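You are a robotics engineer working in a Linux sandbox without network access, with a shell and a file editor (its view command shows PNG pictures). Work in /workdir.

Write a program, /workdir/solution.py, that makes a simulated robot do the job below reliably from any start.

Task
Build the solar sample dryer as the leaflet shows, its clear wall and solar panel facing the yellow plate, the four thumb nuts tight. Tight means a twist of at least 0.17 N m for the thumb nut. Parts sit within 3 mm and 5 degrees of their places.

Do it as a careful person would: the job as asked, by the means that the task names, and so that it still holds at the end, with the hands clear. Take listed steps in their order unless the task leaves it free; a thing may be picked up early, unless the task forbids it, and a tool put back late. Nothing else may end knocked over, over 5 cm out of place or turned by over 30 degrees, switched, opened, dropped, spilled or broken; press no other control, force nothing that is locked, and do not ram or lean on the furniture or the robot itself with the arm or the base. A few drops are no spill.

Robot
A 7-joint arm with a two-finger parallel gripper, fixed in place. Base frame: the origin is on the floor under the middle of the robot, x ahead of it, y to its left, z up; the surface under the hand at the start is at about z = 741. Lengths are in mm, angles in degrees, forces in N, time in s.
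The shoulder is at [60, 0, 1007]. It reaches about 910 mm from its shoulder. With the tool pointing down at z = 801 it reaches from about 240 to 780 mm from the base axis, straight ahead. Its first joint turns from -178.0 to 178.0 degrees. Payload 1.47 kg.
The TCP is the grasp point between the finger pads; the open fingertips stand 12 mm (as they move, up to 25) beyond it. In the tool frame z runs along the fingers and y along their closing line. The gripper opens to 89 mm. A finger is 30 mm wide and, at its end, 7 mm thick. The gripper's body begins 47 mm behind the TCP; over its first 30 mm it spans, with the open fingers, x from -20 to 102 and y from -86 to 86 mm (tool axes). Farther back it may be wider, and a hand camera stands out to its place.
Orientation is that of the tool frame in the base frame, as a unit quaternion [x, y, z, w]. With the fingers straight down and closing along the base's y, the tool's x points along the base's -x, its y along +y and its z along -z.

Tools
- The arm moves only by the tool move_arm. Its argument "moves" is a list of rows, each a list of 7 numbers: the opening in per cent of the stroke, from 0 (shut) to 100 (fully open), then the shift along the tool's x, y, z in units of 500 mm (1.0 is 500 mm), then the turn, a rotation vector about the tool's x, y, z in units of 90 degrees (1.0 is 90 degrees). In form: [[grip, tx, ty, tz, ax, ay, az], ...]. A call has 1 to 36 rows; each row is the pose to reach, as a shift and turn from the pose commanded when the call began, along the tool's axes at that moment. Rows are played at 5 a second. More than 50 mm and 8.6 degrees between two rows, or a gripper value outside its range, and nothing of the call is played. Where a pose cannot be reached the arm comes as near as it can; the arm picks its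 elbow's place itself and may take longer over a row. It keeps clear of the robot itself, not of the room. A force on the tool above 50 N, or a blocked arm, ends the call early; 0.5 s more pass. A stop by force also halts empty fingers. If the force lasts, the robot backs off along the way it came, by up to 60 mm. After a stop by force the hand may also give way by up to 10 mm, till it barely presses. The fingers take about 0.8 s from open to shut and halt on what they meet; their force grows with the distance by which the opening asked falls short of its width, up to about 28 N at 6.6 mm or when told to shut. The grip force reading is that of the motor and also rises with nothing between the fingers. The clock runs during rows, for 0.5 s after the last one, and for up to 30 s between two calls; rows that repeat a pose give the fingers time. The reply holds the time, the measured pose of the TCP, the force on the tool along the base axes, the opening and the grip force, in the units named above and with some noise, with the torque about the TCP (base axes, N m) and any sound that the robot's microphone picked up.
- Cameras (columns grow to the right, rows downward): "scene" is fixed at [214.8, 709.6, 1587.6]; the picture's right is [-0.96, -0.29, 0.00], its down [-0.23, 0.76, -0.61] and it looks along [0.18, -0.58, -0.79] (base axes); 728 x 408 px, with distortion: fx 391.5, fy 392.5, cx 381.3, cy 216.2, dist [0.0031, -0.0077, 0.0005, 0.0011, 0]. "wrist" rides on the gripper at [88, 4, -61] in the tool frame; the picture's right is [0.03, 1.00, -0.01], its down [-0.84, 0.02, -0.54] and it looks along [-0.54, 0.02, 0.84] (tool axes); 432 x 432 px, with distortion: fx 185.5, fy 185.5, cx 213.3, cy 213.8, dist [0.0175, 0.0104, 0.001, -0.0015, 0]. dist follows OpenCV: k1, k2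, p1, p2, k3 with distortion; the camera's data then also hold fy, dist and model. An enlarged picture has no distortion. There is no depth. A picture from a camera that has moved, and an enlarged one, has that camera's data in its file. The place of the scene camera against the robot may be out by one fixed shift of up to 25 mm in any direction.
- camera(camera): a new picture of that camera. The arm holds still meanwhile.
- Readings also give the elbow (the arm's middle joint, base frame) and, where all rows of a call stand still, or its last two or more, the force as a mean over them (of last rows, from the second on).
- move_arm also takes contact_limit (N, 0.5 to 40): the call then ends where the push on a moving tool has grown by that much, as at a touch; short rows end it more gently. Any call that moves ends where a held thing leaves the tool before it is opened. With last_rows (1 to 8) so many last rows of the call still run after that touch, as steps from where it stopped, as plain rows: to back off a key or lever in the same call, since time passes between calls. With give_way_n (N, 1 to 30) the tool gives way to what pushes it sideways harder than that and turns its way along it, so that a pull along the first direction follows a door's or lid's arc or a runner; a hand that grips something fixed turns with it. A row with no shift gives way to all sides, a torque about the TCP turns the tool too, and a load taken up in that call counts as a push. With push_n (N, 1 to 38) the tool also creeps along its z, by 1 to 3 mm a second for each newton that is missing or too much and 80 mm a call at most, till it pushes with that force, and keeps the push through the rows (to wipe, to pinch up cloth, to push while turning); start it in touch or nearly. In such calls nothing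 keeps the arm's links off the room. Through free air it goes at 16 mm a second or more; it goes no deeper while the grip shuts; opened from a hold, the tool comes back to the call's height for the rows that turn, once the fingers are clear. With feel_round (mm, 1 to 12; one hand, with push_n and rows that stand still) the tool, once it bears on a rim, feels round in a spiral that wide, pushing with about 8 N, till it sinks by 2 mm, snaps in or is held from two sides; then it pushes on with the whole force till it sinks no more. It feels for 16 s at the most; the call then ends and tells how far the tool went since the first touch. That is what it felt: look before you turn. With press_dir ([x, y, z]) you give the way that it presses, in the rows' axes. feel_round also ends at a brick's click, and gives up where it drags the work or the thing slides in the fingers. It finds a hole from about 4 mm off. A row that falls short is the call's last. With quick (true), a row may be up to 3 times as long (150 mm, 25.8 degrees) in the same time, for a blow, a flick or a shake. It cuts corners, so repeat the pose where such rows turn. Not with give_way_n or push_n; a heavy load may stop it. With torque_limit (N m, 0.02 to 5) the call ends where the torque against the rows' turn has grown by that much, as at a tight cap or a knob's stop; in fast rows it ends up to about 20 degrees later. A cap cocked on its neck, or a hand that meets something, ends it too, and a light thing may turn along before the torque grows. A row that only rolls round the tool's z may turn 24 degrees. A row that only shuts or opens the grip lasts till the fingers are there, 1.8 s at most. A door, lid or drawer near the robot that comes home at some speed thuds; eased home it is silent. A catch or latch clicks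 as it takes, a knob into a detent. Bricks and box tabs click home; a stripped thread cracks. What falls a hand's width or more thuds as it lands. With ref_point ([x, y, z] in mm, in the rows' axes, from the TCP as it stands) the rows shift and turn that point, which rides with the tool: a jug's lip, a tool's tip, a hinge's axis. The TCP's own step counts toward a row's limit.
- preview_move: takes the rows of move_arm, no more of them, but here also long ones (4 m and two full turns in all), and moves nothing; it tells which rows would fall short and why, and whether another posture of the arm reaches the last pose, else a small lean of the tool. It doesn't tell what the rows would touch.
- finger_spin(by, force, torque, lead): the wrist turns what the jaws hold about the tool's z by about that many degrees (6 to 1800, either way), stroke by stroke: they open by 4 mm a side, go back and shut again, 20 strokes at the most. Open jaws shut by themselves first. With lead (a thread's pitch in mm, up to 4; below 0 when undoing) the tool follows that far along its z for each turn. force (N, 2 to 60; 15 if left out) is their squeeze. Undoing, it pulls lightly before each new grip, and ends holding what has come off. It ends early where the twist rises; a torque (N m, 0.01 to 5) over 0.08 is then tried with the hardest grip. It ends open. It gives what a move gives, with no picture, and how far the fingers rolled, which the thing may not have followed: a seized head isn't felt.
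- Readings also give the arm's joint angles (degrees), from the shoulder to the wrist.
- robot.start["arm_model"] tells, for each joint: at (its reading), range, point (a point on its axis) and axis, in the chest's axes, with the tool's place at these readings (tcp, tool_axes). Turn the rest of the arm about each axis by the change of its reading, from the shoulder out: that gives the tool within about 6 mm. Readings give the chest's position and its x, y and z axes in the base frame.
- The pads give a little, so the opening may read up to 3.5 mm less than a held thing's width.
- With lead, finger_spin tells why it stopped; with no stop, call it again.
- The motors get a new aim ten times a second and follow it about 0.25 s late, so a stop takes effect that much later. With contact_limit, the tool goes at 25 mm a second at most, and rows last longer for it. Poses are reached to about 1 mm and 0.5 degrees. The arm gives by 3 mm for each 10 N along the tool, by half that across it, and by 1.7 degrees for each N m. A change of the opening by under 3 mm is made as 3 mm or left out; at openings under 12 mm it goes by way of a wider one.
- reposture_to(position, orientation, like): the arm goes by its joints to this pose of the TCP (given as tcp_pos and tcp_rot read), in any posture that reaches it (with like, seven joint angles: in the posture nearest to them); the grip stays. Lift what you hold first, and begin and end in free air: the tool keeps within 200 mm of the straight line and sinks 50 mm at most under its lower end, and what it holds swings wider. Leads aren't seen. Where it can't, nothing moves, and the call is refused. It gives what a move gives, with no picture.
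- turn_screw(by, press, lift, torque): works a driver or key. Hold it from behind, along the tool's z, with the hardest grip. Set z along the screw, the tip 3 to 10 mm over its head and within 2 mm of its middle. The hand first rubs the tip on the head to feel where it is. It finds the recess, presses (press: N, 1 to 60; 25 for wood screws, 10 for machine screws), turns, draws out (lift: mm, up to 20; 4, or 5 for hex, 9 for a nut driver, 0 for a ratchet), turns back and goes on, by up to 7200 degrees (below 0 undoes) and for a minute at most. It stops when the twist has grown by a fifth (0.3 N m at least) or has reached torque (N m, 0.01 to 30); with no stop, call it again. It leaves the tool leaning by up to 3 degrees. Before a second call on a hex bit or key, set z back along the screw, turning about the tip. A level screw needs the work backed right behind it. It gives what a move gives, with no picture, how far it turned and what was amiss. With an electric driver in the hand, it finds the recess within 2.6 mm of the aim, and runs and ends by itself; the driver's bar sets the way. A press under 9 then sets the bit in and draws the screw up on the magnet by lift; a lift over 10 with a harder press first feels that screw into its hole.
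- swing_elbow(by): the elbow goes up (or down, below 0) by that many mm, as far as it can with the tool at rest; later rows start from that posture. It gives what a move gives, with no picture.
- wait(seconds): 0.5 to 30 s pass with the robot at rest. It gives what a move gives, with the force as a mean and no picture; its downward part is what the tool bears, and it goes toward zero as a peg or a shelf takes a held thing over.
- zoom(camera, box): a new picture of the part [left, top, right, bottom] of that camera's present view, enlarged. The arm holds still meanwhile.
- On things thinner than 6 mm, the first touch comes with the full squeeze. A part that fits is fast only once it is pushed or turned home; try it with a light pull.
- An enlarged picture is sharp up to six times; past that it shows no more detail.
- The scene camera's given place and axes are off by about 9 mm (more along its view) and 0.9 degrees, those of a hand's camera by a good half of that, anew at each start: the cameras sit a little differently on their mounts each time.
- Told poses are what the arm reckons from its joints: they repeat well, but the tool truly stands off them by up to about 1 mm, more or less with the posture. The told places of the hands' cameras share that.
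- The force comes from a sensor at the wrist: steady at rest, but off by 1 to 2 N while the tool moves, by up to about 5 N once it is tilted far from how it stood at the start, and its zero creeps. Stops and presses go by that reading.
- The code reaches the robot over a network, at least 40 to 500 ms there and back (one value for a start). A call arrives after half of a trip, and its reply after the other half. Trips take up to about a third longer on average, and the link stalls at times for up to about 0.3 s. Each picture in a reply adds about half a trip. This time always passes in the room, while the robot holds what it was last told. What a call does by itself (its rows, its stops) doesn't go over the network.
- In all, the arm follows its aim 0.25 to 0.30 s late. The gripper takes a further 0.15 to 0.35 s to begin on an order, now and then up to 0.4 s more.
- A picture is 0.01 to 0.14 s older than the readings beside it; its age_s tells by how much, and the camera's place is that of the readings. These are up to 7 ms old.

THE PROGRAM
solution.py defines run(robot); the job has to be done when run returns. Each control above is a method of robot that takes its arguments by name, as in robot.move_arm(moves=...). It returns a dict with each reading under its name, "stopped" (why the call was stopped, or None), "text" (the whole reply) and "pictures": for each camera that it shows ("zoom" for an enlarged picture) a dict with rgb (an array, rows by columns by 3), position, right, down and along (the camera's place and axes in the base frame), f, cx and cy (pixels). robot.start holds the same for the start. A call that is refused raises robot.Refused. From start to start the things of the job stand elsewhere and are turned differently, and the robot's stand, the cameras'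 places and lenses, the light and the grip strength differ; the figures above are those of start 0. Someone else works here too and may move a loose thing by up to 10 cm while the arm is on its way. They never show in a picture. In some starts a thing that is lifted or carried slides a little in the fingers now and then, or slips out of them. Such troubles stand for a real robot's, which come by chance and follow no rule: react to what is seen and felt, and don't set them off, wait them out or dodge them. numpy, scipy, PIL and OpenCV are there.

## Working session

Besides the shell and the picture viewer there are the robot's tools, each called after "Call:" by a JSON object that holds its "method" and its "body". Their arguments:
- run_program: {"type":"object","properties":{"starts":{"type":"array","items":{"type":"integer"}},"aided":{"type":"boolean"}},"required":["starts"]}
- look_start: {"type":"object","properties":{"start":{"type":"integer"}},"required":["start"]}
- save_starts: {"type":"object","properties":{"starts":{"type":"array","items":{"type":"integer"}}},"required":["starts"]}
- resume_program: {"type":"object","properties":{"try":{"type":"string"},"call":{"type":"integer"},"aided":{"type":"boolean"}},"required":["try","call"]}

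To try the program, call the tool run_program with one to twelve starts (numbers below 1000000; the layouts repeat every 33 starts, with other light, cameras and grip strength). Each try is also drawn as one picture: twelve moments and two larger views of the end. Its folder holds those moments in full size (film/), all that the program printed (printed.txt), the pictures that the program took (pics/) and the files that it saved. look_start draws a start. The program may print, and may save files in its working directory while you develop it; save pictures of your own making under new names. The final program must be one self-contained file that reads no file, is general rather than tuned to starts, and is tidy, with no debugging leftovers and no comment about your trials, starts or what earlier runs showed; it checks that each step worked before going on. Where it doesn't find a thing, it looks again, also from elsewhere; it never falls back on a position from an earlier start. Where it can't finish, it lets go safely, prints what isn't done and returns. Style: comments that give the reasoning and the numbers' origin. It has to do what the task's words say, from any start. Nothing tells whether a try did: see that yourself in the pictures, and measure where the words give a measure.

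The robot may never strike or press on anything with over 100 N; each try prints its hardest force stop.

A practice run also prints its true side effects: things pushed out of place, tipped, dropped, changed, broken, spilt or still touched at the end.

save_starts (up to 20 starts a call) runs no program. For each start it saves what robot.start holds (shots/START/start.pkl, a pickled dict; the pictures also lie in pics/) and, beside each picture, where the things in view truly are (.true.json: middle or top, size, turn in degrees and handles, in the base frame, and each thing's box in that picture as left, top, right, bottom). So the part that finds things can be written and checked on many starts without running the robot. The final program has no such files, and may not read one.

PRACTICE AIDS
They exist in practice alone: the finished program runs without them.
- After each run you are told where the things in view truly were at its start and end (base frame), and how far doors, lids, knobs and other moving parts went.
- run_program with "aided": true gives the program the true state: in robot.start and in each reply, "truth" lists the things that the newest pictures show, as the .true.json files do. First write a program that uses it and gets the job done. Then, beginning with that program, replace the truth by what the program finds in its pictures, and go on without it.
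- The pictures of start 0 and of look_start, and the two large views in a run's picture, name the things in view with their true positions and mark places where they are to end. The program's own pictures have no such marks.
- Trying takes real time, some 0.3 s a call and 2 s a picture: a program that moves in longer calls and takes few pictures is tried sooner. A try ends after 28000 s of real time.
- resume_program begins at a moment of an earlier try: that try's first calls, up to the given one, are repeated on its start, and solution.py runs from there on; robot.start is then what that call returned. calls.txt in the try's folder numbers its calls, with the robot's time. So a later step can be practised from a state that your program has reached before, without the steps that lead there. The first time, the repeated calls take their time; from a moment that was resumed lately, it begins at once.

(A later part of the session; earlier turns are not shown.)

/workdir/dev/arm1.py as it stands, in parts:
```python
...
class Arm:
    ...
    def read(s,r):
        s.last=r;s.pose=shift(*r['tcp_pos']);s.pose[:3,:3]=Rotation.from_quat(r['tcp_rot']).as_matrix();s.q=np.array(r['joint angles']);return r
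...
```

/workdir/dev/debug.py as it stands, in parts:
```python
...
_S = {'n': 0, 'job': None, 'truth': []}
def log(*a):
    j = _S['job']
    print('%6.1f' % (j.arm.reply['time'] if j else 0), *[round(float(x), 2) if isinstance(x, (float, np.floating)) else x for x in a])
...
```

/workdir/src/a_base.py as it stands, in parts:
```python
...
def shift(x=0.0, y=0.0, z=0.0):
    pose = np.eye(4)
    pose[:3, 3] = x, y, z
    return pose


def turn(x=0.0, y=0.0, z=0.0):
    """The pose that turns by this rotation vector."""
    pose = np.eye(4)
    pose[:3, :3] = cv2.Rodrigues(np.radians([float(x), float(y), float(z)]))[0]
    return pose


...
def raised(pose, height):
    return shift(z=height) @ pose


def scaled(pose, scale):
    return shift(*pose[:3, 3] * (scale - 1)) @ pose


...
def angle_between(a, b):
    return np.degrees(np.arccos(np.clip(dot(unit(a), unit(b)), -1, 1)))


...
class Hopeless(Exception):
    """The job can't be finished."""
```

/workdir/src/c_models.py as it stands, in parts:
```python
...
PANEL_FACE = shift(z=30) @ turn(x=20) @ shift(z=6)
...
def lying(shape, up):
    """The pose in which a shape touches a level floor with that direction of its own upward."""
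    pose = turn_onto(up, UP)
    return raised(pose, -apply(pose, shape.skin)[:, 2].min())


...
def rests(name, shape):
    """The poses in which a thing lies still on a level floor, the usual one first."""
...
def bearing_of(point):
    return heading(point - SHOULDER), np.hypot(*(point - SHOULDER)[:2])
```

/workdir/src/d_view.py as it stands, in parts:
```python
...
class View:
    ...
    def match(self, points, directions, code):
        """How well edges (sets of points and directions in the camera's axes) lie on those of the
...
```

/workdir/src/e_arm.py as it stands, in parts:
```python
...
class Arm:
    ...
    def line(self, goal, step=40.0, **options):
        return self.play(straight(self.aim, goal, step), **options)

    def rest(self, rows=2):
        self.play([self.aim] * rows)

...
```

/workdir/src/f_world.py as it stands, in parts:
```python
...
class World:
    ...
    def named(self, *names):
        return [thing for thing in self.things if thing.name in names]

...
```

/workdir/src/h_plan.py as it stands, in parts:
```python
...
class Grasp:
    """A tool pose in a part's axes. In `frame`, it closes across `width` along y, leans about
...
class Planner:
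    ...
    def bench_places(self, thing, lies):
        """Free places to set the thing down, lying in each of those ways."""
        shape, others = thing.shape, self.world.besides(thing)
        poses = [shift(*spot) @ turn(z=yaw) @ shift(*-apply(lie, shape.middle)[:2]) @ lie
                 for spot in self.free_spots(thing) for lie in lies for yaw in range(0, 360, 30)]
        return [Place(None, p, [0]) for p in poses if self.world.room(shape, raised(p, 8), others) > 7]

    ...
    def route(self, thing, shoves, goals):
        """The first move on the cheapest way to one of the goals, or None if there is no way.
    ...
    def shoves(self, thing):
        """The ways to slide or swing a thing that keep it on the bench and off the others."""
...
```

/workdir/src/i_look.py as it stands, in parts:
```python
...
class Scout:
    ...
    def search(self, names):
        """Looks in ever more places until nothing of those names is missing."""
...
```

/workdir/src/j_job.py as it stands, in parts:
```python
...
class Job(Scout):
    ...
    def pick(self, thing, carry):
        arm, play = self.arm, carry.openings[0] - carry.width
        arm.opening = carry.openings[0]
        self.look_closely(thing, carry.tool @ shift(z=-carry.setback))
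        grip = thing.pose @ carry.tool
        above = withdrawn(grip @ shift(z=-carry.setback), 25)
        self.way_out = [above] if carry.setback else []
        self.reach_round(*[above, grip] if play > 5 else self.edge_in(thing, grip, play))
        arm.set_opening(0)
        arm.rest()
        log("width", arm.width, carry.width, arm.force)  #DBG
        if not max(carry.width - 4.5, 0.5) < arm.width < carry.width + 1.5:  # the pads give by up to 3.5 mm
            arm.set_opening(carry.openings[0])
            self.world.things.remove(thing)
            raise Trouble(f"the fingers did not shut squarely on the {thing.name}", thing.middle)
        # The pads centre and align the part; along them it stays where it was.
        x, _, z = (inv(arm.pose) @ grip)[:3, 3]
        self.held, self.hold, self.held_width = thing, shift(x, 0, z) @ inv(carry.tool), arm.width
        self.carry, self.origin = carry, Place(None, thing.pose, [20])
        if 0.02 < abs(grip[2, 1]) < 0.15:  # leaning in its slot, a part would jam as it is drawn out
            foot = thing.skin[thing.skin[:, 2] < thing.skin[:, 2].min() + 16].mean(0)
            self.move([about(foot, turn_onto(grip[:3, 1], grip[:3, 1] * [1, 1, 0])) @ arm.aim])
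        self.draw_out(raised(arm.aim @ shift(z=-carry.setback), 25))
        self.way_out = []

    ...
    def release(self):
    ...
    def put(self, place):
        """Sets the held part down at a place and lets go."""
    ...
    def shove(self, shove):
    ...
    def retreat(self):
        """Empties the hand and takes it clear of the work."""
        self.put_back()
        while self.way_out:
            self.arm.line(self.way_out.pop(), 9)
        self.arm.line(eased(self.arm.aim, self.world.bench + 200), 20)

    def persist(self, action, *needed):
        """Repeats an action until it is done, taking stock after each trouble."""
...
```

```bash
cd /workdir && python - <<'E'
import glob,re,os
for f in sorted(glob.glob('runs/0[2-4]*/printed.txt')):
    L=open(f).read().splitlines()
    out=[]
    plan=None
    for i,l in enumerate(L):
        if ' plan panel' in l: plan=l
        elif ' plan ' in l: plan=None
        m=re.match(r'\s*([\d.]+) width ([\d.]+) ([\d.]+)',l)
        if m and plan:
            p=re.sub(r'np.float64|array|[(),]','',plan); p=re.sub(r'\s+',' ',p)
            out.append((m[1],m[2],m[3],p[:130]))
    for o in out:
        g=int(re.search(r'\[\s*\d+ (\d+)',o[3])[1]) if re.search(r'\[\s*\d+ (\d+)',o[3]) else -1
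        if g>60: print(f.split('/')[1],*o)
E
```

```text
023_start16 166.6 48.9 48.38  146.2 plan panel [0 107 5.8 [ 32. 712. 774. -26. 2. 43.] 3 107 6.8 [ 42. 583. 785. 52. 7. -8.]]
024_start12 1721.7 18.1 17.87 1676.6 plan panel [0 207 1.7 [-11. 475. 777. -4. 5. 36.] 310 207 1.8 [-13. 606. 781. 10. 3. -73.] 310 197 4.5 [-14. 604. 768. 53. 
024_start12 1756.5 18.1 17.87 1742.4 plan panel [0 197 4.5 [-14. 605. 768. 53. 15. -74.] 60 197 3.2 [-23. 484. 781. -17. -41. -23.]]
024_start12 1848.4 48.9 48.33 1805.0 plan panel [0 119 3.9 [-27. 472. 766. 17. 10. 61.] 33 119 4.7 [ 3. 456. 934. -50. 6. -15.]]
024_start15 2038.5 6.7 5.82 1989.9 plan panel [0 179 7.2 [ 23. 712. 808. -48. 7. -127.] 365 179 4.4 [ 69. 586. 798. 59. -0. -5.] 365 17 0.4 [ 73. 609. 791. -1
024_start2 1654.8 55.9 55.95 1631.7 plan panel [0 91 1.4 [-33. 445. 798. -15. 13. -39.] 3 91 1.4 [ 25. 491. 972. -17. -11. 33.]]
024_start8 2091.1 51.2 51.18 2060.5 plan panel [0 123 5.7 [ -1. 765. 777. -25. 21. -162.] 7 123 5.3 [ 39. 585. 957. -24. 50. -86.]]
025_start1 1938.5 6.4 5.65 1916.2 plan panel [0 176 3.6 [ 4. 747. 806. 37. 14. -38.] 267 176 4.7 [ 68. 421. 795. -24. -55. -103.] 267 4 0.4 [ 64. 392. 790. 1
025_start1 1995.7 6.4 5.65 1973.3 plan panel [0 164 3.7 [ 4. 746. 807. 37. 15. 143.] 366 164 4.6 [ 81. 451. 795. -57. -19. 29.] 366 4 0.4 [ 75. 455. 790. 19.
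025_start16 1800.0 48.9 48.37 1777.0 plan panel [0 121 6.1 [ 32. 713. 774. -26. 2. -137.] 21 121 4.9 [ 67. 571. 944. -33. 41. -67.]]
025_start17 1600.8 6.9 5.92 1569.3 plan panel [0 156 1.9 [ 71. 428. 804. -16. -11. 33.] 27 156 5.6 [ 58. 525. 959. -70. -8. 6.]]
025_start41 1977.4 51.4 51.04 1962.1 plan panel [0 113 9.4 [ -0. 775. 776. -40. 25. 35.] 93 113 3.0 [ 8. 561. 811. 17. 18. 34.] 93 3 0.2 [ 8. 591. 792. 4. -14. 
025_start41 2051.1 51.4 51.04 2020.0 plan panel [0 106 4.0 [ 13. 560. 776. -11. -17. 28.] 31 106 4.8 [ 38. 585. 956. 19. 47. 76.]]
026_start39 3057.0 6.8 5.86 3028.6 plan panel [0 172 2.3 [-33. 654. 808. 28. 9. -24.] 363 172 5.0 [ 48. 428. 796. 56. -32. -12.] 363 14 0.5 [ 53. 403. 790. -2
026_start39 3797.1 55.3 54.55 3771.5 plan panel [0 92 1.5 [ 50. 378. 810. -23. 3. -46.] 30 92 1.7 [ -2. 472. 964. 9. 20. -87.]]
026_start50 1760.8 51.2 50.68 1731.5 plan panel [0 138 6.1 [ 0. 733. 775. 36. 14. 139.] 100 138 3.0 [ 15. 562. 808. 21. 12. 21.] 100 4 0.3 [ 17. 544. 789. -10. 
026_start50 1853.7 51.2 50.68 1825.8 plan panel [0 105 4.6 [ 10. 650. 774. -16. -12. 67.] 20 105 4.7 [ 53. 492. 953. 49. 13. 7.]]
026_start50 1927.5 18.9 18.74 1885.3 plan panel [0 185 3.4 [ 68. 560. 801. -32. 32. -135.] 75 185 4.5 [ 91. 580. 789. -55. -1. 91.]]
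026_start50 1987.7 18.9 18.74 1949.5 plan panel [0 197 4.8 [ 68. 558. 799. -39. 39. 45.] 58 197 3.2 [ 17. 426. 790. -10. -44. -13.]]
026_start50 2064.4 51.2 50.68 2031.3 plan panel [0 119 3.7 [ 12. 400. 774. 15. 13. 70.] 33 119 5.3 [ 53. 494. 953. 49. 13. -173.]]
027_start66 2729.6 50.0 49.67 2688.9 plan panel [0 132 4.1 [-20. 588. 773. 8. -18. 83.] 27 132 4.8 [-13. 445. 949. 23. 45. 71.]]
027_start68 1827.7 56.0 55.8 1810.4 plan panel [0 91 1.4 [-33. 445. 798. -15. 13. -39.] 3 91 1.4 [ 25. 491. 973. -17. -11. 33.]]
027_start68 1876.7 51.6 51.3 1848.8 plan panel [0 143 4.2 [ -24. 606. 780. -8. -15. -118.] 19 143 4.7 [ 25. 500. 962. -42. -27. 33.]]
028_start115 1988.7 48.5 48.35 1968.8 plan panel [0 121 6.1 [ 32. 712. 773. -26. 3. -137.] 21 121 4.9 [ 67. 571. 943. -33. 41. -67.]]
032_start134 1780.9 55.9 55.76 1763.2 plan panel [0 91 1.4 [-33. 443. 799. -15. 13. -39.] 3 91 1.4 [ 25. 490. 973. -17. -11. 33.]]
032_start139 1844.0 53.1 52.95 1827.0 plan panel [0 94 2.4 [ 12. 816. 796. 6. 29. -56.] 9 94 1.7 [ 33. 620. 961. -6. 27. -34.]]
032_start140 2072.0 51.7 51.14 2037.7 plan panel [0 140 6.7 [ -5. 810. 777. 32. 35. 161.] 17 140 5.8 [ 33. 600. 958. 58. 23. 53.]]
032_start148 1621.8 48.8 48.29 1599.5 plan panel [0 121 6.4 [ 32. 709. 774. -26. 3. -137.] 21 121 4.9 [ 67. 570. 944. -33. 41. -67.]]
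035_start55 2124.8 18.3 18.46 2097.6 plan panel [0 189 2.3 [-54. 605. 793. -13. -19. -35.] 45 189 6.1 [-35. 582. 792. 70. -6. -95.]]
035_start55 2216.6 6.8 49.94 2178.3 plan panel [0 130 3.8 [-31. 606. 777. -17. 0. -1.] 33 130 4.7 [ -8. 483. 954. 22. 45. 64.]]
035_start55 2272.8 18.3 18.46 2234.3 plan panel [0 197 4.5 [-29. 581. 782. -55. -6. 97.] 59 197 3.2 [-43. 456. 794. -10. -44. -13.]]
035_start55 2363.0 49.9 49.94 2328.3 plan panel [0 108 4.5 [ -47. 431. 780. -15. 21. -104.] 30 108 4.9 [ -2. 461. 955. 38. 37. 60.]]
035_start64 2102.7 18.7 18.95 2073.3 plan panel [0 197 4.5 [-11. 727. 778. 50. 23. -65.] 43 197 3.2 [ 4. 426. 790. 3. -45. 4.]]
035_start64 2190.4 51.5 51.26 2159.1 plan panel [0 121 4.0 [ -1. 393. 775. 21. 16. 86.] 30 121 4.8 [ 43. 674. 955. -30. 43. -71.]]
047_start222 2091.4 49.7 49.07 2057.5 plan panel [0 138 6.9 [ 22. 811. 767. 10. 37. -167.] 16 138 5.7 [ 35. 602. 939. 28. 51. 87.]]
047_start269 1979.2 6.4 5.55 1945.3 plan panel [0 159 2.3 [ 38. 661. 808. -29. 2. 36.] 374 159 5.0 [ 95. 485. 796. -59. -26. 6.] 374 1 0.5 [ 91. 464. 790. 24. 
047_start271 2244.3 49.2 48.61 2213.6 plan panel [0 152 7.9 [ 10. 825. 777. 31. 36. -18.] 284 152 3.0 [ 60. 441. 811. -19. 16. -26.] 284 16 0.2 [ 60. 471. 792. -
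047_start274 2360.9 17.6 17.63 2326.1 plan panel [0 189 2.7 [ -49. 475. 773. -19. 23. -140.] 51 189 6.2 [-47. 602. 776. 68. 16. -77.]]
047_start274 2457.0 6.4 47.7 2439.2 plan panel [0 105 3.5 [-42. 584. 767. -22. 2. 14.] 33 105 5.8 [-27. 551. 932. -50. 6. 165.]]
047_start274 2507.1 17.6 17.63 2471.3 plan panel [0 187 2.7 [-41. 620. 771. -36. -7. -79.] 41 187 5.3 [-47. 602. 777. 61. 14. -77.]]
047_start274 2592.0 6.4 47.7 2553.0 plan panel [0 143 4.9 [ -44. 638. 763. -16. -5. -164.] 33 143 4.6 [-30. 501. 931. -46. 19. -22.]]
047_start274 2646.3 17.6 17.63 2611.0 plan panel [0 187 3.2 [-41. 621. 771. -33. -16. -64.] 41 187 5.3 [-47. 602. 777. 61. 14. -77.]]
047_start274 2729.5 6.4 47.7 2692.9 plan panel [0 130 3.9 [-44. 639. 763. -16. -5. 17.] 33 130 5.5 [-30. 501. 931. -46. 19. 158.]]
047_start274 2783.9 17.6 17.63 2745.8 plan panel [0 187 5.2 [-42. 622. 771. -33. -16. -64.] 42 187 5.3 [-47. 602. 777. 61. 14. -77.]]
```

```bash
cd /workdir && diff -r bak/src_v3 src; cat src/f_world.py; cat dev/debug.py; cat tools/build.py
```

```text
diff -r bak/src_v3/f_world.py src/f_world.py
145,154d144
< 
<     def correct_to_twin(self, thing, views):
<         """Turns a thing round if that explains clearly more of the pictures, and tells whether it does."""
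<         pose, likelihood = thing.pose, self.agreement(thing, views).evidence * self.poise(thing)
<         for twin in self.twins(thing):
<             thing.pose = twin.pose
<             if self.refit(thing, views).evidence * self.poise(thing) > 1.1 * likelihood + 3:
<                 return True
<         thing.pose = pose
<         return False
diff -r bak/src_v3/g_find.py src/g_find.py
150a151,154
>         if handled and name == "post":  # on a free rod, turned so that it stays on its pocket's rim
>             poses += [base.pose @ scaled(shift(x, y, DECK) @ turn(z=yaw), world.scale)
>                       for base in world.named("base") for x, y in RODS[-world.wanted["post"]:]
>                       for yaw in range(0, 90, 6)]
258a263,281
> 
>     def reread(self, thing, views, foot):
>         """Turns a thing over if that explains clearly more of close pictures, and tells whether it does.
>         From afar, a nut is too small to show how it lies, so each way is tried at the point `foot`."""
>         world, pose = self.world, thing.pose
>         seen, guesses = world.agreement(thing, views), [(twin.pose, 0) for twin in world.twins(thing)]
>         if thing.name == "nut" and seen.match < 0.7:
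>             guesses += [(shift(*foot) @ turn(z=yaw) @ shift(*-apply(rest, thing.shape.middle)[:2]) @ rest, 8)
>                         for rest in rests("nut", thing.shape)
>                         for yaw in range(0, 360, 30 if abs(rest[2, 2]) < 0.9 else 360)]
>         readings = [(1.1 * seen.evidence * world.poise(thing) + 3, pose)]
>         for guess, reach in guesses:
>             thing.pose = guess
>             evidence = world.refit(thing, views, reach, 15).evidence
>             if world.agreement(thing, views[-1:]).match > self.FOUND:
>                 readings.append((evidence * world.poise(thing), thing.pose))
>         thing.pose = max(readings, key=lambda reading: reading[0])[1]
>         log("reread", thing.name, np.array([r[0] for r in readings]).round()) if thing.pose is not pose else 0  #DBG
>         return thing.pose is not pose
diff -r bak/src_v3/h_plan.py src/h_plan.py
174,175d173
<         later = copy.copy(self)
<         later.world = copy.copy(self.world)
178d175
<         later.world.things = [other for other in self.world.things if other not in earlier] + [grown]
181c178,182
<         places = later.bench_places(thing, [shift()])
---
>         later = copy.copy(self)
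>         later.world = copy.copy(self.world)
>         later.world.things = self.world.things + [grown]
>         places = later.bench_places(thing, [shift()])  # free both now and then
>         later.world.things = [other for other in later.world.things if other not in earlier]
diff -r bak/src_v3/i_look.py src/i_look.py
33,34c33,34
<     def rooms(self, poses):
<         """The room round the hand, and what it holds, at each of these poses."""
---
>     def body(self):
>         """The hand, with what it holds."""
36c36,39
<         body = Body(boxes + (placed(self.hold, self.held.shape.boxes) if self.held else []))
---
>         return Body(boxes + (placed(self.hold, self.held.shape.boxes) if self.held else []))
> 
>     def rooms(self, poses):
>         body = self.body()
40,42c43,47
<         """Rises as far as needed, sweeps round the robot and comes down on the goal."""
<         start = self.arm.aim
<         for height in min(start[2, 3], goal[2, 3]) + np.arange(0, 400, 25):
---
>         """Rises as far as needed, sweeps round the robot and comes down on the goal. Something may
>         have been put in its way, so below the height of the rods it comes down by touch."""
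>         start, lowest = self.arm.aim, apply(goal, self.body().skin)[:, 2].min()
>         depth = max(self.world.bench + ROD_TOP - lowest, 0)
>         for height in min(start[2, 3], goal[2, 3] + depth) + np.arange(0, 400, 25):
49c54,56
<         if not self.move(up[1:] + way + down[::-1] + [goal]):
---
>         descent = down[::-1] + [goal]
>         brisk = sum(pose[2, 3] >= goal[2, 3] + depth for pose in descent)
>         if not (self.move(up[1:] + way + descent[:brisk]) and self.move(descent[brisk:], contact_limit=10)):
diff -r bak/src_v3/j_job.py src/j_job.py
36c36
<         views = []
---
>         views, foot = [], np.r_[thing.middle[:2], thing.skin[:, 2].min()]
44,47c44,45
<             if matches[-1] < max(Finder.FOUND, 0.5 * matches[0]):
<                 show("gone " + thing.name, views, [thing])  #DBG
<                 self.finder.doubt(thing, before)
<                 raise Trouble(f"the {thing.name} is not where it was seen", thing.middle)
---
>             if lost := matches[-1] < max(Finder.FOUND, 0.5 * matches[0]):
>                 break
49,50c47,51
<         if self.world.correct_to_twin(thing, views):
<             raise Trouble(f"the {thing.name} lies the other way round")
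---
>         if self.finder.reread(thing, views, foot):
>             raise Trouble(f"the {thing.name} lies another way round")
>         if lost:
>             self.finder.doubt(thing, before)
>             raise Trouble(f"the {thing.name} is not where it was seen", thing.middle)
# ---------------------------------------------------------------------------------------------
# What stands where
# ---------------------------------------------------------------------------------------------

class Thing:
    def __init__(self, name, shape, pose):
        self.name, self.shape, self.pose = name, shape, pose

    @property
    def boxes(self):
        return placed(self.pose, self.shape.boxes)

    @property
    def skin(self):
        return apply(self.pose, self.shape.skin)

    @property
    def middle(self):
        return apply(self.pose, self.shape.middle)

    def nearest_rest(self):
        """The third row of the resting pose that is most like the thing's, and its tilt from that."""
        turns = symmetries(self.name, self.shape)
        ups = np.array([(rest @ s)[2] for rest in rests(self.name, self.shape) for s in turns])
        tilts = angle_between(ups[:, :3], self.pose[2, :3])
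        return ups[tilts.argmin()], tilts.min()

    def off(self, pose):
        """How far, in mm and degrees, the thing is from lying as it would at that pose."""
        angle = min(gap(pose, self.pose @ s)[1] for s in symmetries(self.name, self.shape))
        return (np.linalg.norm(self.middle - apply(pose, self.shape.middle)),
                angle_between(pose[:3, 2], self.pose[:3, 2]) if self.name == "nut" else angle)


class Body:
    """What moves with the tool, in the tool's axes: the hand and perhaps a part."""

    def __init__(self, boxes):
        self.boxes, self.skin = boxes, skin(boxes, 16)
        self.corners = np.insert(skin(boxes, 1000), 3, 1, axis=1).T


class World:
    AMPLE = 30.0  # more room than this is never asked for

    def __init__(self):
        self.things, self.wanted = [], dict(KIT)
        self.rear = None  # the direction away from the base's yellow plate
        self.set_sizes(0.96, ROUGH_BENCH)

    def set_sizes(self, scale, bench):
        self.scale, self.bench, self.shapes = scale, bench, make_shapes(scale)

    def named(self, *names):
        return [thing for thing in self.things if thing.name in names]

    def besides(self, thing):
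        return [other for other in self.things if other is not thing]

    def missing(self):
        return [name for name, count in self.wanted.items() if len(self.named(name)) < count]

    @property
    def dryer(self):
        """The base, with all that has been built on it."""
        return self.named("base")[0]

    def join(self, thing, seat):
        self.things.remove(thing)
        self.wanted[thing.name] -= 1
        self.dryer.shape = self.shapes["base"] = self.dryer.shape.joined(thing.shape, seat)

    def round_about(self, thing):
        """The boxes of the other things that are near enough to hide some of this one."""
        return [b for other in self.besides(thing)
                if np.linalg.norm(other.middle - thing.middle) < other.shape.radius + thing.shape.radius + 80
                for b in other.boxes]

    def room(self, body, pose, things):
        """The least distance of the body at that pose from the bench and those things."""
        points = apply(pose, body.skin)
        room = min(self.AMPLE, points[:, 2].min() - self.bench)
        for thing in things:
            shape, local = thing.shape, apply(inv(thing.pose), points)
            near = local[(np.abs(local - shape.middle) < shape.size / 2 + max(room, 0) + 10).all(1)]
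            if len(near):
                room = min(room, distances(near, shape.boxes).min(),
                           distances(apply(inv(pose) @ thing.pose, shape.skin), body.boxes).min())
        return room

    def floors(self):
        """The level faces that are wide enough to lie on, each as its middle and radius."""
        return [(self.bench * UP, np.inf)] + [
            (apply(frame, half * UP), np.hypot(*half[:2])) for thing in self.things if thing.name != "fan"
            for frame, half in thing.boxes if frame[2, 2] > 0.999 and min(half[:2]) > 20]

    def at_rest(self, thing):
        """The thing's pose made exact, if it lies level on a floor within what a fit can tell."""
        up, tilt = thing.nearest_rest()
        pose = thing.pose @ about(thing.shape.middle, turn_onto(up[:3], thing.pose[2, :3]))
        above = min((pose[2, 3] - up[3] - middle[2] for middle, radius in self.floors()
                     if np.hypot(*(thing.middle - middle)[:2]) < radius), key=abs)
        if thing.name == "base" or (tilt < np.degrees(2 / thing.shape.radius) and abs(above) < 2.5):
            return raised(pose, -above)
        return None

    def twins(self, thing):
        """The other ways to read the same outline."""
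        turns = [scaled(TWINS[thing.name], self.scale)] if thing.name in TWINS else []
        return [Thing(thing.name, thing.shape, thing.pose @ other) for other in turns]

    def poise(self, thing):
        """How likely a thing is to lie as it does: by itself, leaning on another, or neither."""
        if self.room(thing.shape, thing.pose, self.named("base")) < -2.2:
            return 0.6
        if thing.nearest_rest()[1] < 6:
            return 1.0
        return 0.87 if distances(thing.skin, self.round_about(thing)).min() < 7 else 0.6

    def agreement(self, thing, views):
        return agreement(thing.shape, thing.pose, views, self.round_about(thing))

    def fit(self, thing, views, spread, reaches=(1.5, 1.0, 0.6, 0.4)):
        def place(x, _):
            return about(thing.middle, from_twist(x)) @ thing.pose

        x, _, _ = fit_edges(thing.shape, views, place, spread, self.round_about(thing), reaches)
        thing.pose = place(x, None)

    def refit(self, thing, views, reach=0.0, swing=0.0):
        """Fits a thing anew, searching `reach` mm and `swing` degrees round its pose."""
        if reach:
            step = max(1.0, reach / 12)
            shifts = ticks(reach, step)
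            turns = ticks(swing, np.degrees(step / np.hypot(*thing.shape.size[:2] / 2)))
            poses = variations(thing.pose, shift(*thing.middle), shifts, shifts, [0], [0], [0], turns)
            thing.pose = best_of(thing.shape, views, poses, thing.pose, self.round_about(thing), step)
        if thing.name not in ("base", "rack"):
            self.fit(thing, views, (3, 3, 2, 3, 3, 3), (2.5, 1.5, 1.0, 0.6))
        level = self.at_rest(thing)
        if level is not None:
            thing.pose = level
            self.fit(thing, views, (2, 2, 0.3, 0.05, 0.05, 2))
        return self.agreement(thing, views)
np.set_printoptions(precision=2, suppress=True, linewidth=200)
import pickle, time as _time
_S = {'n': 0, 'job': None, 'truth': []}
def log(*a):
    j = _S['job']
    print('%6.1f' % (j.arm.reply['time'] if j else 0), *[round(float(x), 2) if isinstance(x, (float, np.floating)) else x for x in a])
def note_truth(r):
    for t in r.get('truth', []):
        _S['truth'] = [u for u in _S['truth'] if u['name'] != t['name'] or np.linalg.norm(np.subtract(u['centre'], t['centre'])) > 15] + [t]
def show(tag, views, items):
    for v in views:
        im = cv2.resize(v.rgb[..., ::-1], None, fx=2, fy=2, interpolation=cv2.INTER_CUBIC)
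        im = (255 * (im / 255) ** .75).astype(np.uint8)
        for k, t in enumerate(items):
            oth = [b for u in items if u is not t for b in u.boxes]
            for p in v.edges(t.shape, t.pose, oth)[1]:
                cv2.circle(im, tuple(np.rint(((p + .5) * 2 - .5) * 16).astype(int)), 14, [(0, 0, 255), (0, 255, 0), (255, 0, 255)][k % 3], -1, cv2.LINE_AA, 4)
        _S['n'] += 1
        cv2.imwrite('d%03d_%s.jpg' % (_S['n'], tag.replace(' ', '_')), im)
class Recorder:
    """Counts the calls."""
    def __init__(s, robot):
        s.robot, s.start, s.Refused = robot, robot.start, robot.Refused
        if 'resume' in _S:
            s.start = {**s.start, 'pictures': {k: {**v, 'rgb': np.zeros(v['shape'])} for k, v in pickle.loads(_S['resume'])['lenses'].items()}}
            if 'tcp_pos' not in s.start: s.start = {**robot.wait(seconds=.5), 'pictures': s.start['pictures']}
    def __getattr__(s, name):
        def call(**kw):
            _S['calls'] = _S.get('calls', 0) + 1
            return getattr(s.robot, name)(**kw)
        return call
def state_of(j):
    w = j.world; g = j.finder.let_go
    return dict(scale=w.scale, bench=w.bench, things=[(t.name, t.pose) for t in w.things], corr=copy.deepcopy(j.cameras.correction), mount=j.cameras.mount,
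                done=sum(KIT.values()) - sum(w.wanted.values()), eyes=list(j.eyes), aim=j.arm.aim, opening=j.arm.opening, call=_S.get('calls', 0), truth=_S['truth'],
                suspect=j.suspect, let_go=g and (g.name, g.pose), time=j.arm.reply['time'], ground=j.planner and j.planner.ground,
                lenses={k: {**{q: v[q] for q in ('position', 'right', 'down', 'along', 'f', 'cx', 'cy')}, 'shape': v['rgb'].shape} for k, v in j.cameras.lenses.items()})
def world_from(s, w=None):
    w = w or World(); w.set_sizes(s['scale'], s['bench']); w.things = [Thing(n, w.shapes[n], p) for n, p in s['things']]
    w.rear = w.dryer.pose[:3, 1] if w.named('base') else None
    for n, p, _ in STEPS[:s['done']]:
        w.things.append(Thing(n, w.shapes[n], p)); w.join(w.things[-1], scaled(raised(p, -THREAD * (n == 'nut')), w.scale))
    return w
def keep(tag, j, views):
    _S['k'] = _S.get('k', 0) + 1; log('keep', _S['k'], tag)
    pickle.dump((state_of(j), [(v.rgb, v.pose, v.f, v.centre, v.robot, v.doubt) for v in views]), open('k%02d_%s.pkl' % (_S['k'], tag), 'wb'))
def checkpoint(j):
    _S.setdefault('cp', []).append(state_of(j)); pickle.dump(_S['cp'], open('checkpoints.pkl', 'wb'))
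    if _S.get('calls', 0) - _S.get('calls0', 0) > _S.get('max_calls', 1200) or _S.get('troubles', 0) > _S.get('max_troubles', 8) or len(STEPS) - len(j.to_do) >= _S.get('last', 99):
        raise Hopeless('DEV CAP')
def troubled(t):
    log('TROUBLE', t); _S['troubles'] = _S.get('troubles', 0) + ('slipped' not in str(t))
def sabotage(j, path):
    """Lets go of the part on purpose, somewhere on the way, once in each of the listed steps."""
    k = len(STEPS) - len(j.to_do)
    if j.held and _S.get('moves') and k == int(j.world.scale * 1e6) % 18:
        _S['moves'] = 0; a = j.world.scale * 1e5; j.world.dryer.pose = shift(60 * np.cos(a), 60 * np.sin(a)) @ j.world.dryer.pose; log('SABOTAGE base belief moved')
    if j.held and k in _S.get('drops', []):
        _S['drops'].remove(k); rng = np.random.default_rng(int(j.world.scale * 1e6) + k + _S.get('seed', 0))
        if rng.random() > _S.get('p', 1): return
        path = [j.arm.aim] + path; path = [p for a, b in zip(path, path[1:]) if gap(a, b)[0] > 1 for p in straight(a, b, 5)]
        n = rng.integers(len(path)); j.move(path[:n][::-6][::-1]); log('SABOTAGE', j.held.name, n, len(path))
        j.arm.set_opening(min(STROKE, j.held_width + 10)); j.arm.rest(); j.move = j.move
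        part = j.part_with(); j.world.things.remove(part)
        raise Trouble(f"the {part.name} slipped out", part.middle)
def resume(j):
    if 'resume' in _S:
        s = pickle.loads(_S['resume']); w = world_from(s, j.world); c = j.cameras
        c.correction, c.mount, c.mounts = s['corr'], s['mount'], [s['mount']] * 40
        j.eyes, j.suspect, j.to_do, j.arm.aim, j.arm.opening = s['eyes'], s['suspect'], j.to_do[s['done']:], s['aim'], s['opening']
        if s['let_go']: j.finder.let_go = Thing(s['let_go'][0], w.shapes[s['let_go'][0]], s['let_go'][1])
        j.planner = Planner(w, c); j.planner.ground = s['ground']; j.build = j.follow_leaflet; _S['calls'] = _S['calls0'] = s['call']
"""build.py [final] [extra.py] [key=value ...] [resume=RUN_startN:simtime]: concatenates src/*.py into solution.py; 'final' strips #DBG lines.
keys (dev): drops=[steps] p= seed= max_calls= max_troubles= last=step"""
import sys,glob,pickle
args=sys.argv[1:];final='final' in args;extra=[a for a in args if a.endswith('.py')]
files=sorted(glob.glob('src/*.py'))+([] if final else ['dev/debug.py'])+extra
t=''.join(open(f).read().rstrip('\n')+'\n\n\n' for f in files).rstrip('\n')+'\n'
for k,v in (a.split('=') for a in args if '=' in a):
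    if k=='resume':
        r,i=v.split(':');C=pickle.load(open(f'runs/{r}/checkpoints.pkl','rb'));s=min(C,key=lambda s:abs(s['time']-float(i)));v=repr(pickle.dumps(s));print('try',r,'call',s['call'],'time',s['time'],'done',s['done'])
    t+=f'_S["{k}"] = {v}\n'
if final:t=''.join(l for l in t.splitlines(True) if '#DBG' not in l)
compile(t,'solution.py','exec');open('solution.py','w').write(t);print(len(t.splitlines()),'lines')
```

```bash
cd /workdir && grep -n "def rests" -A22 src/c_models.py; grep -n "def lying" -A10 src/*.py; grep -n "PANEL_FACE\b" src/c_models.py; cat src/i_look.py | sed -n 1,110p
```

```text
99:def rests(name, shape):
100-    """The poses in which a thing lies still on a level floor, the usual one first."""
101-    kind, side = name.split()[-1], (0, 1, 0)
102-    ups = {"wall": [side], "post": [side], "mast": [side],
103-           "screen": [side, -UP], "fan": [side, -UP],
104-           "nut": [side, -UP, (0, 0.64, 0.77)],  # the last on the edges of its collar and its wheel
105-           "panel": [(0, -0.92, 0.39), (0, 0.77, 0.63), -PANEL_FACE[:3, 2],  # the faces of its convex hull
106-                     (0.41, 0, 0.91), (-0.41, 0, 0.91), (0.57, -0.28, 0.77), (-0.57, -0.28, 0.77)]}
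107-    return [shift()] * (kind != "wall") + [lying(shape, up) for up in ups.get(kind, [])]
108-
109-
110-# ---------------------------------------------------------------------------------------------
111-# The robot's own geometry, from its data sheet and its arm model
112-# ---------------------------------------------------------------------------------------------
113-
114-SHOULDER = np.array([60.0, 0.0, 1007.0])
115-UPPER_ARM, UPPER_CRANK = 297.7, 10.16  # length, and angle to the axis of joint 3
116-FOREARM, FORE_CRANK = 351.2, 12.75  # length, and angle to the axis of joint 5
117-WRIST_ASIDE, WRIST_BEHIND = 76.0, 247.0  # from the TCP to where joints 5 and 6 cross
118-STROKE = 89.0
119-ROUGH_BENCH = 741.0  # good to about 10 mm; only aims the first pictures
120-
121-
src/c_models.py:84:def lying(shape, up):
src/c_models.py-85-    """The pose in which a shape touches a level floor with that direction of its own upward."""
src/c_models.py-86-    pose = turn_onto(up, UP)
src/c_models.py-87-    return raised(pose, -apply(pose, shape.skin)[:, 2].min())
src/c_models.py-88-
src/c_models.py-89-
src/c_models.py-90-def wall_length(name):
src/c_models.py-91-    return SHORT_WALL if name == "louvred wall" else LONG_WALL
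src/c_models.py-92-
src/c_models.py-93-
src/c_models.py-94-def on_end(name):
13:PANEL_FACE = shift(z=30) @ turn(x=20) @ shift(z=6)
26:    cells = [PANEL_FACE @ shift((i - 2.5) * cell_x, j * cell_y / 2) for i in range(6) for j in sides]
56:            scale, 3, [box(109.9, 55.9, (-6, 0), PANEL_FACE), box(19, 19, (0, 30))],
80:TWINS = {"panel": PANEL_FACE @ turn(z=180) @ inv(PANEL_FACE), "nut": about(9 * UP, turn(y=180)),
105:           "panel": [(0, -0.92, 0.39), (0, 0.77, 0.63), -PANEL_FACE[:3, 2],  # the faces of its convex hull
# ---------------------------------------------------------------------------------------------
# Getting about and looking round
# ---------------------------------------------------------------------------------------------

class Scout:
    def __init__(self, robot):
        self.robot = robot
        self.arm = Arm(robot)
        self.cameras = Cameras(robot, self.arm)
        self.world = World()
        self.finder = Finder(self.world)
        self.eyes = ["wrist"]  # the cameras that are calibrated
        self.held, self.hold, self.held_width = None, None, 0.0  # hold: the part's pose on the tool
        self.retries = 0  # each one moves the viewpoints, so that a second look shows something new
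        _S["job"] = self; note_truth(robot.start)  #DBG

    def move(self, poses, **options):
        """Plays poses like Arm.play, and raises Trouble if the held part has gone."""
        arrived = self.arm.play(poses, **options)
        if self.held and ("left the tool" in (self.arm.reply["stopped"] or "")
                          or self.arm.width < 0.4 * self.held_width):
            part = self.part_with()
            self.world.things.remove(part)
            raise Trouble(f"the {part.name} slipped out", part.middle)
        return arrived

    def part_with(self):
        part, self.held = self.held, None
        part.pose = self.arm.pose @ self.hold
        self.finder.let_go = Thing(part.name, part.shape, inv(self.world.dryer.pose) @ part.pose)
        return part

    def body(self):
        """The hand, with what it holds."""
        boxes = self.cameras.hand(max(self.arm.width, self.arm.opening))
        return Body(boxes + (placed(self.hold, self.held.shape.boxes) if self.held else []))

    def rooms(self, poses):
        body = self.body()
        return (self.world.room(body, pose, self.world.besides(self.held)) for pose in poses)

    def travel(self, goal):
        """Rises as far as needed, sweeps round the robot and comes down on the goal. Something may
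        have been put in its way, so below the height of the rods it comes down by touch."""
        start, lowest = self.arm.aim, apply(goal, self.body().skin)[:, 2].min()
        depth = max(self.world.bench + ROD_TOP - lowest, 0)
        for height in min(start[2, 3], goal[2, 3] + depth) + np.arange(0, 400, 25):
            up, down = ([end] + [eased(end, h) for h in np.arange(height, end[2, 3], -35)[::-1]]
                        for end in (start, goal))
            way = round_robot(up[-1], down[-1])
            if all(room > 20 for room in self.rooms(up[-1:] + way)):
                break
        sabotage(self, up[1:] + way + down[::-1] + [goal])  #DBG
        descent = down[::-1] + [goal]
        brisk = sum(pose[2, 3] >= goal[2, 3] + depth for pose in descent)
        if not (self.move(up[1:] + way + descent[:brisk]) and self.move(descent[brisk:], contact_limit=10)):
            raise Trouble("the arm did not get where it was sent", self.arm.pose[:3, 3])
        self.arm.true_up()

    def hover(self, pose, least):
        """Travels to the lowest free place that lies at least so far over a pose."""
        poses = [eased(raised(withdrawn(pose, 25), -25), pose[2, 3] + h) for h in range(least, 300, 12)]
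        self.travel(next((p for p, room in zip(poses, self.rooms(poses)) if room > 12), poses[-1]))

    def place_camera(self, point, yaw, lean):
        """The tool pose that puts the hand's camera at that point."""
        pose = pointing_down([0, 0, 0], yaw, lean)
        return shift(*point - apply(pose, self.cameras.mount[:3, 3])) @ pose

    def vantage(self, eye, target):
        """An easy tool pose with the camera at `eye`, in which the hand hides little round the target."""
        ring, hand = target + 90 * CORNERS * [1, 1, 0.3], self.cameras.hand(STROKE)

        def cost(pose):
            seen = apply(inv(pose @ self.cameras.mount), ring)
            lost = (np.abs(seen[:, :2]).max(1) > seen[:, 2]) | hidden(ring, eye, placed(pose, hand))
            return (lost.mean() + strain(pose)**4 + angle_between(seen.mean(0), UP) / 200
                    + np.abs(posture(pose)[0][[4, 6]]) @ [1 / 150, 1 / 400])

        return min((self.place_camera(eye, bearing_of(eye)[0] + roll, lean)
                    for roll in ticks(90, 30) for lean in range(0, 50, 8)), key=cost)

    def raise_elbow(self, aloft=False):
        """The arm picks its elbow's place itself. Once that has wandered, reach can't be foretold."""
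        if abs(self.arm.joints[2]) > 25 or abs(self.arm.joints[4]) > 125:
            log("reposture", self.arm.joints)  #DBG
            bearing = to_polar(self.arm.aim)[0]
            high = self.place_camera(at_bearing(bearing, 500, self.world.bench + 420), bearing, 23)
            if self.world.things and not aloft:
                with suppress(Trouble):  # with its elbow astray, the arm may fall a little short
                    self.travel(high)
            self.arm.reposture(high)

    def sweep(self, bearings, distance, height, lean, margin):
        """Pictures of the bench from an arc round the robot."""
        views = []
        for bearing in np.add(bearings, wrap(9 * self.retries, 24)):
            self.raise_elbow(aloft=bool(views))
            spot = at_bearing(bearing, distance, self.world.bench)
            self.travel(self.place_camera(spot + height * UP, bearing, lean))
            views.append(self.cameras.view("wrist", spot, margin))
            views[-1].doubt = 0.5  # the arm's own error changes along the arc
        return views

    def survey(self, fallen=False):
        """Takes stock of all that lies within reach."""
        self.arm.opening = STROKE
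        views = (self.sweep(np.linspace(105, -75, 10), 430, 410, 12, 240)
                 + self.sweep(np.linspace(-75, 105, 15), 680, 450, 30, 255))
        keep("survey", self, views)  #DBG
```

```bash
cd /workdir && cat > dev/x_slant.py <<'E'
_all_grasps = grasps_of
def grasps_of(name, scale):
    if not _S.get('slant'):
        return _all_grasps(name, scale)
    a, lean = _S['slant']; r = np.radians(a); t = np.radians(47 - a)
    floor = -28 * np.sin(r) + 3 * np.cos(r) - (4.69 - 6 * np.sin(t)) / np.cos(t)
    width = 55.9 * np.cos(r) + 6 * np.sin(r)
    return [Grasp(scaled(PANEL_FACE @ shift(x, 0, -3) @ turn(x=a), scale) @ turn(z=yaw), width * scale, floor * scale, l, 0)
            for x in (-28, 28) for yaw in (0, 180) for l in {lean, -lean}]
def _trial(self, option):
    w, p = self.world, self.planner
    part = w.named('panel')[0]
    tipped = rests('panel', part.shape)[1]
    if angle_between(part.pose[2, :3], tipped[2, :3]) > 6 or bearing_of(part.middle)[1] > 680:
        _S['slant'] = None
        lie = lying(part.shape, turn(x=100)[:3, 2]) if part.pose[2, 2] < -0.5 else tipped
        move = p.route(part, p.shoves(part), p.bench_places(part, [lie]))
        if move is None: raise Hopeless('no route')
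        if isinstance(move, Shove):
            self.shove(move); return False
        self.pick(part, move); self.put(move.place)
        if lie is not tipped:
            w.things.remove(part); self.suspect = part.middle
        return False
    _S['slant'] = option
    move = p.route(part, [], p.bench_places(part, [tipped]))
    if move is None:
        log('RESULT', option, 'none'); return True
    try:
        self.pick(part, move)
    except Trouble as t:
        log('RESULT', option, 'FAIL', t, round(w.scale, 3))
        if 'squarely' in str(t) or 'slipped' in str(t) or 'met' in str(t):
            self.suspect = getattr(t, 'where', None); self.retreat(); return True
        raise
    self.arm.rest()
    log('RESULT', option, 'ok', self.arm.width - move.width, round(w.scale, 3))
    self.arm.line(raised(self.arm.aim, -23), 5)
    self.release()
    return True
def _follow(self):
    options = [(30, 0), (30, 28), (24, 0), (36, 0), (18, 0), (24, 28)]
    k = int(self.world.scale * 1e6)
    for i in range(12):
        self.persist(lambda: _trial(self, options[(i + k) % 6]), 'panel', 'base')
        self.planner.tried.clear()
Job.follow_leaflet = _follow
Job.make_room = lambda self: True
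E
python tools/build.py dev/x_slant.py max_calls=600 max_troubles=8
```

```text
2604 lines
```

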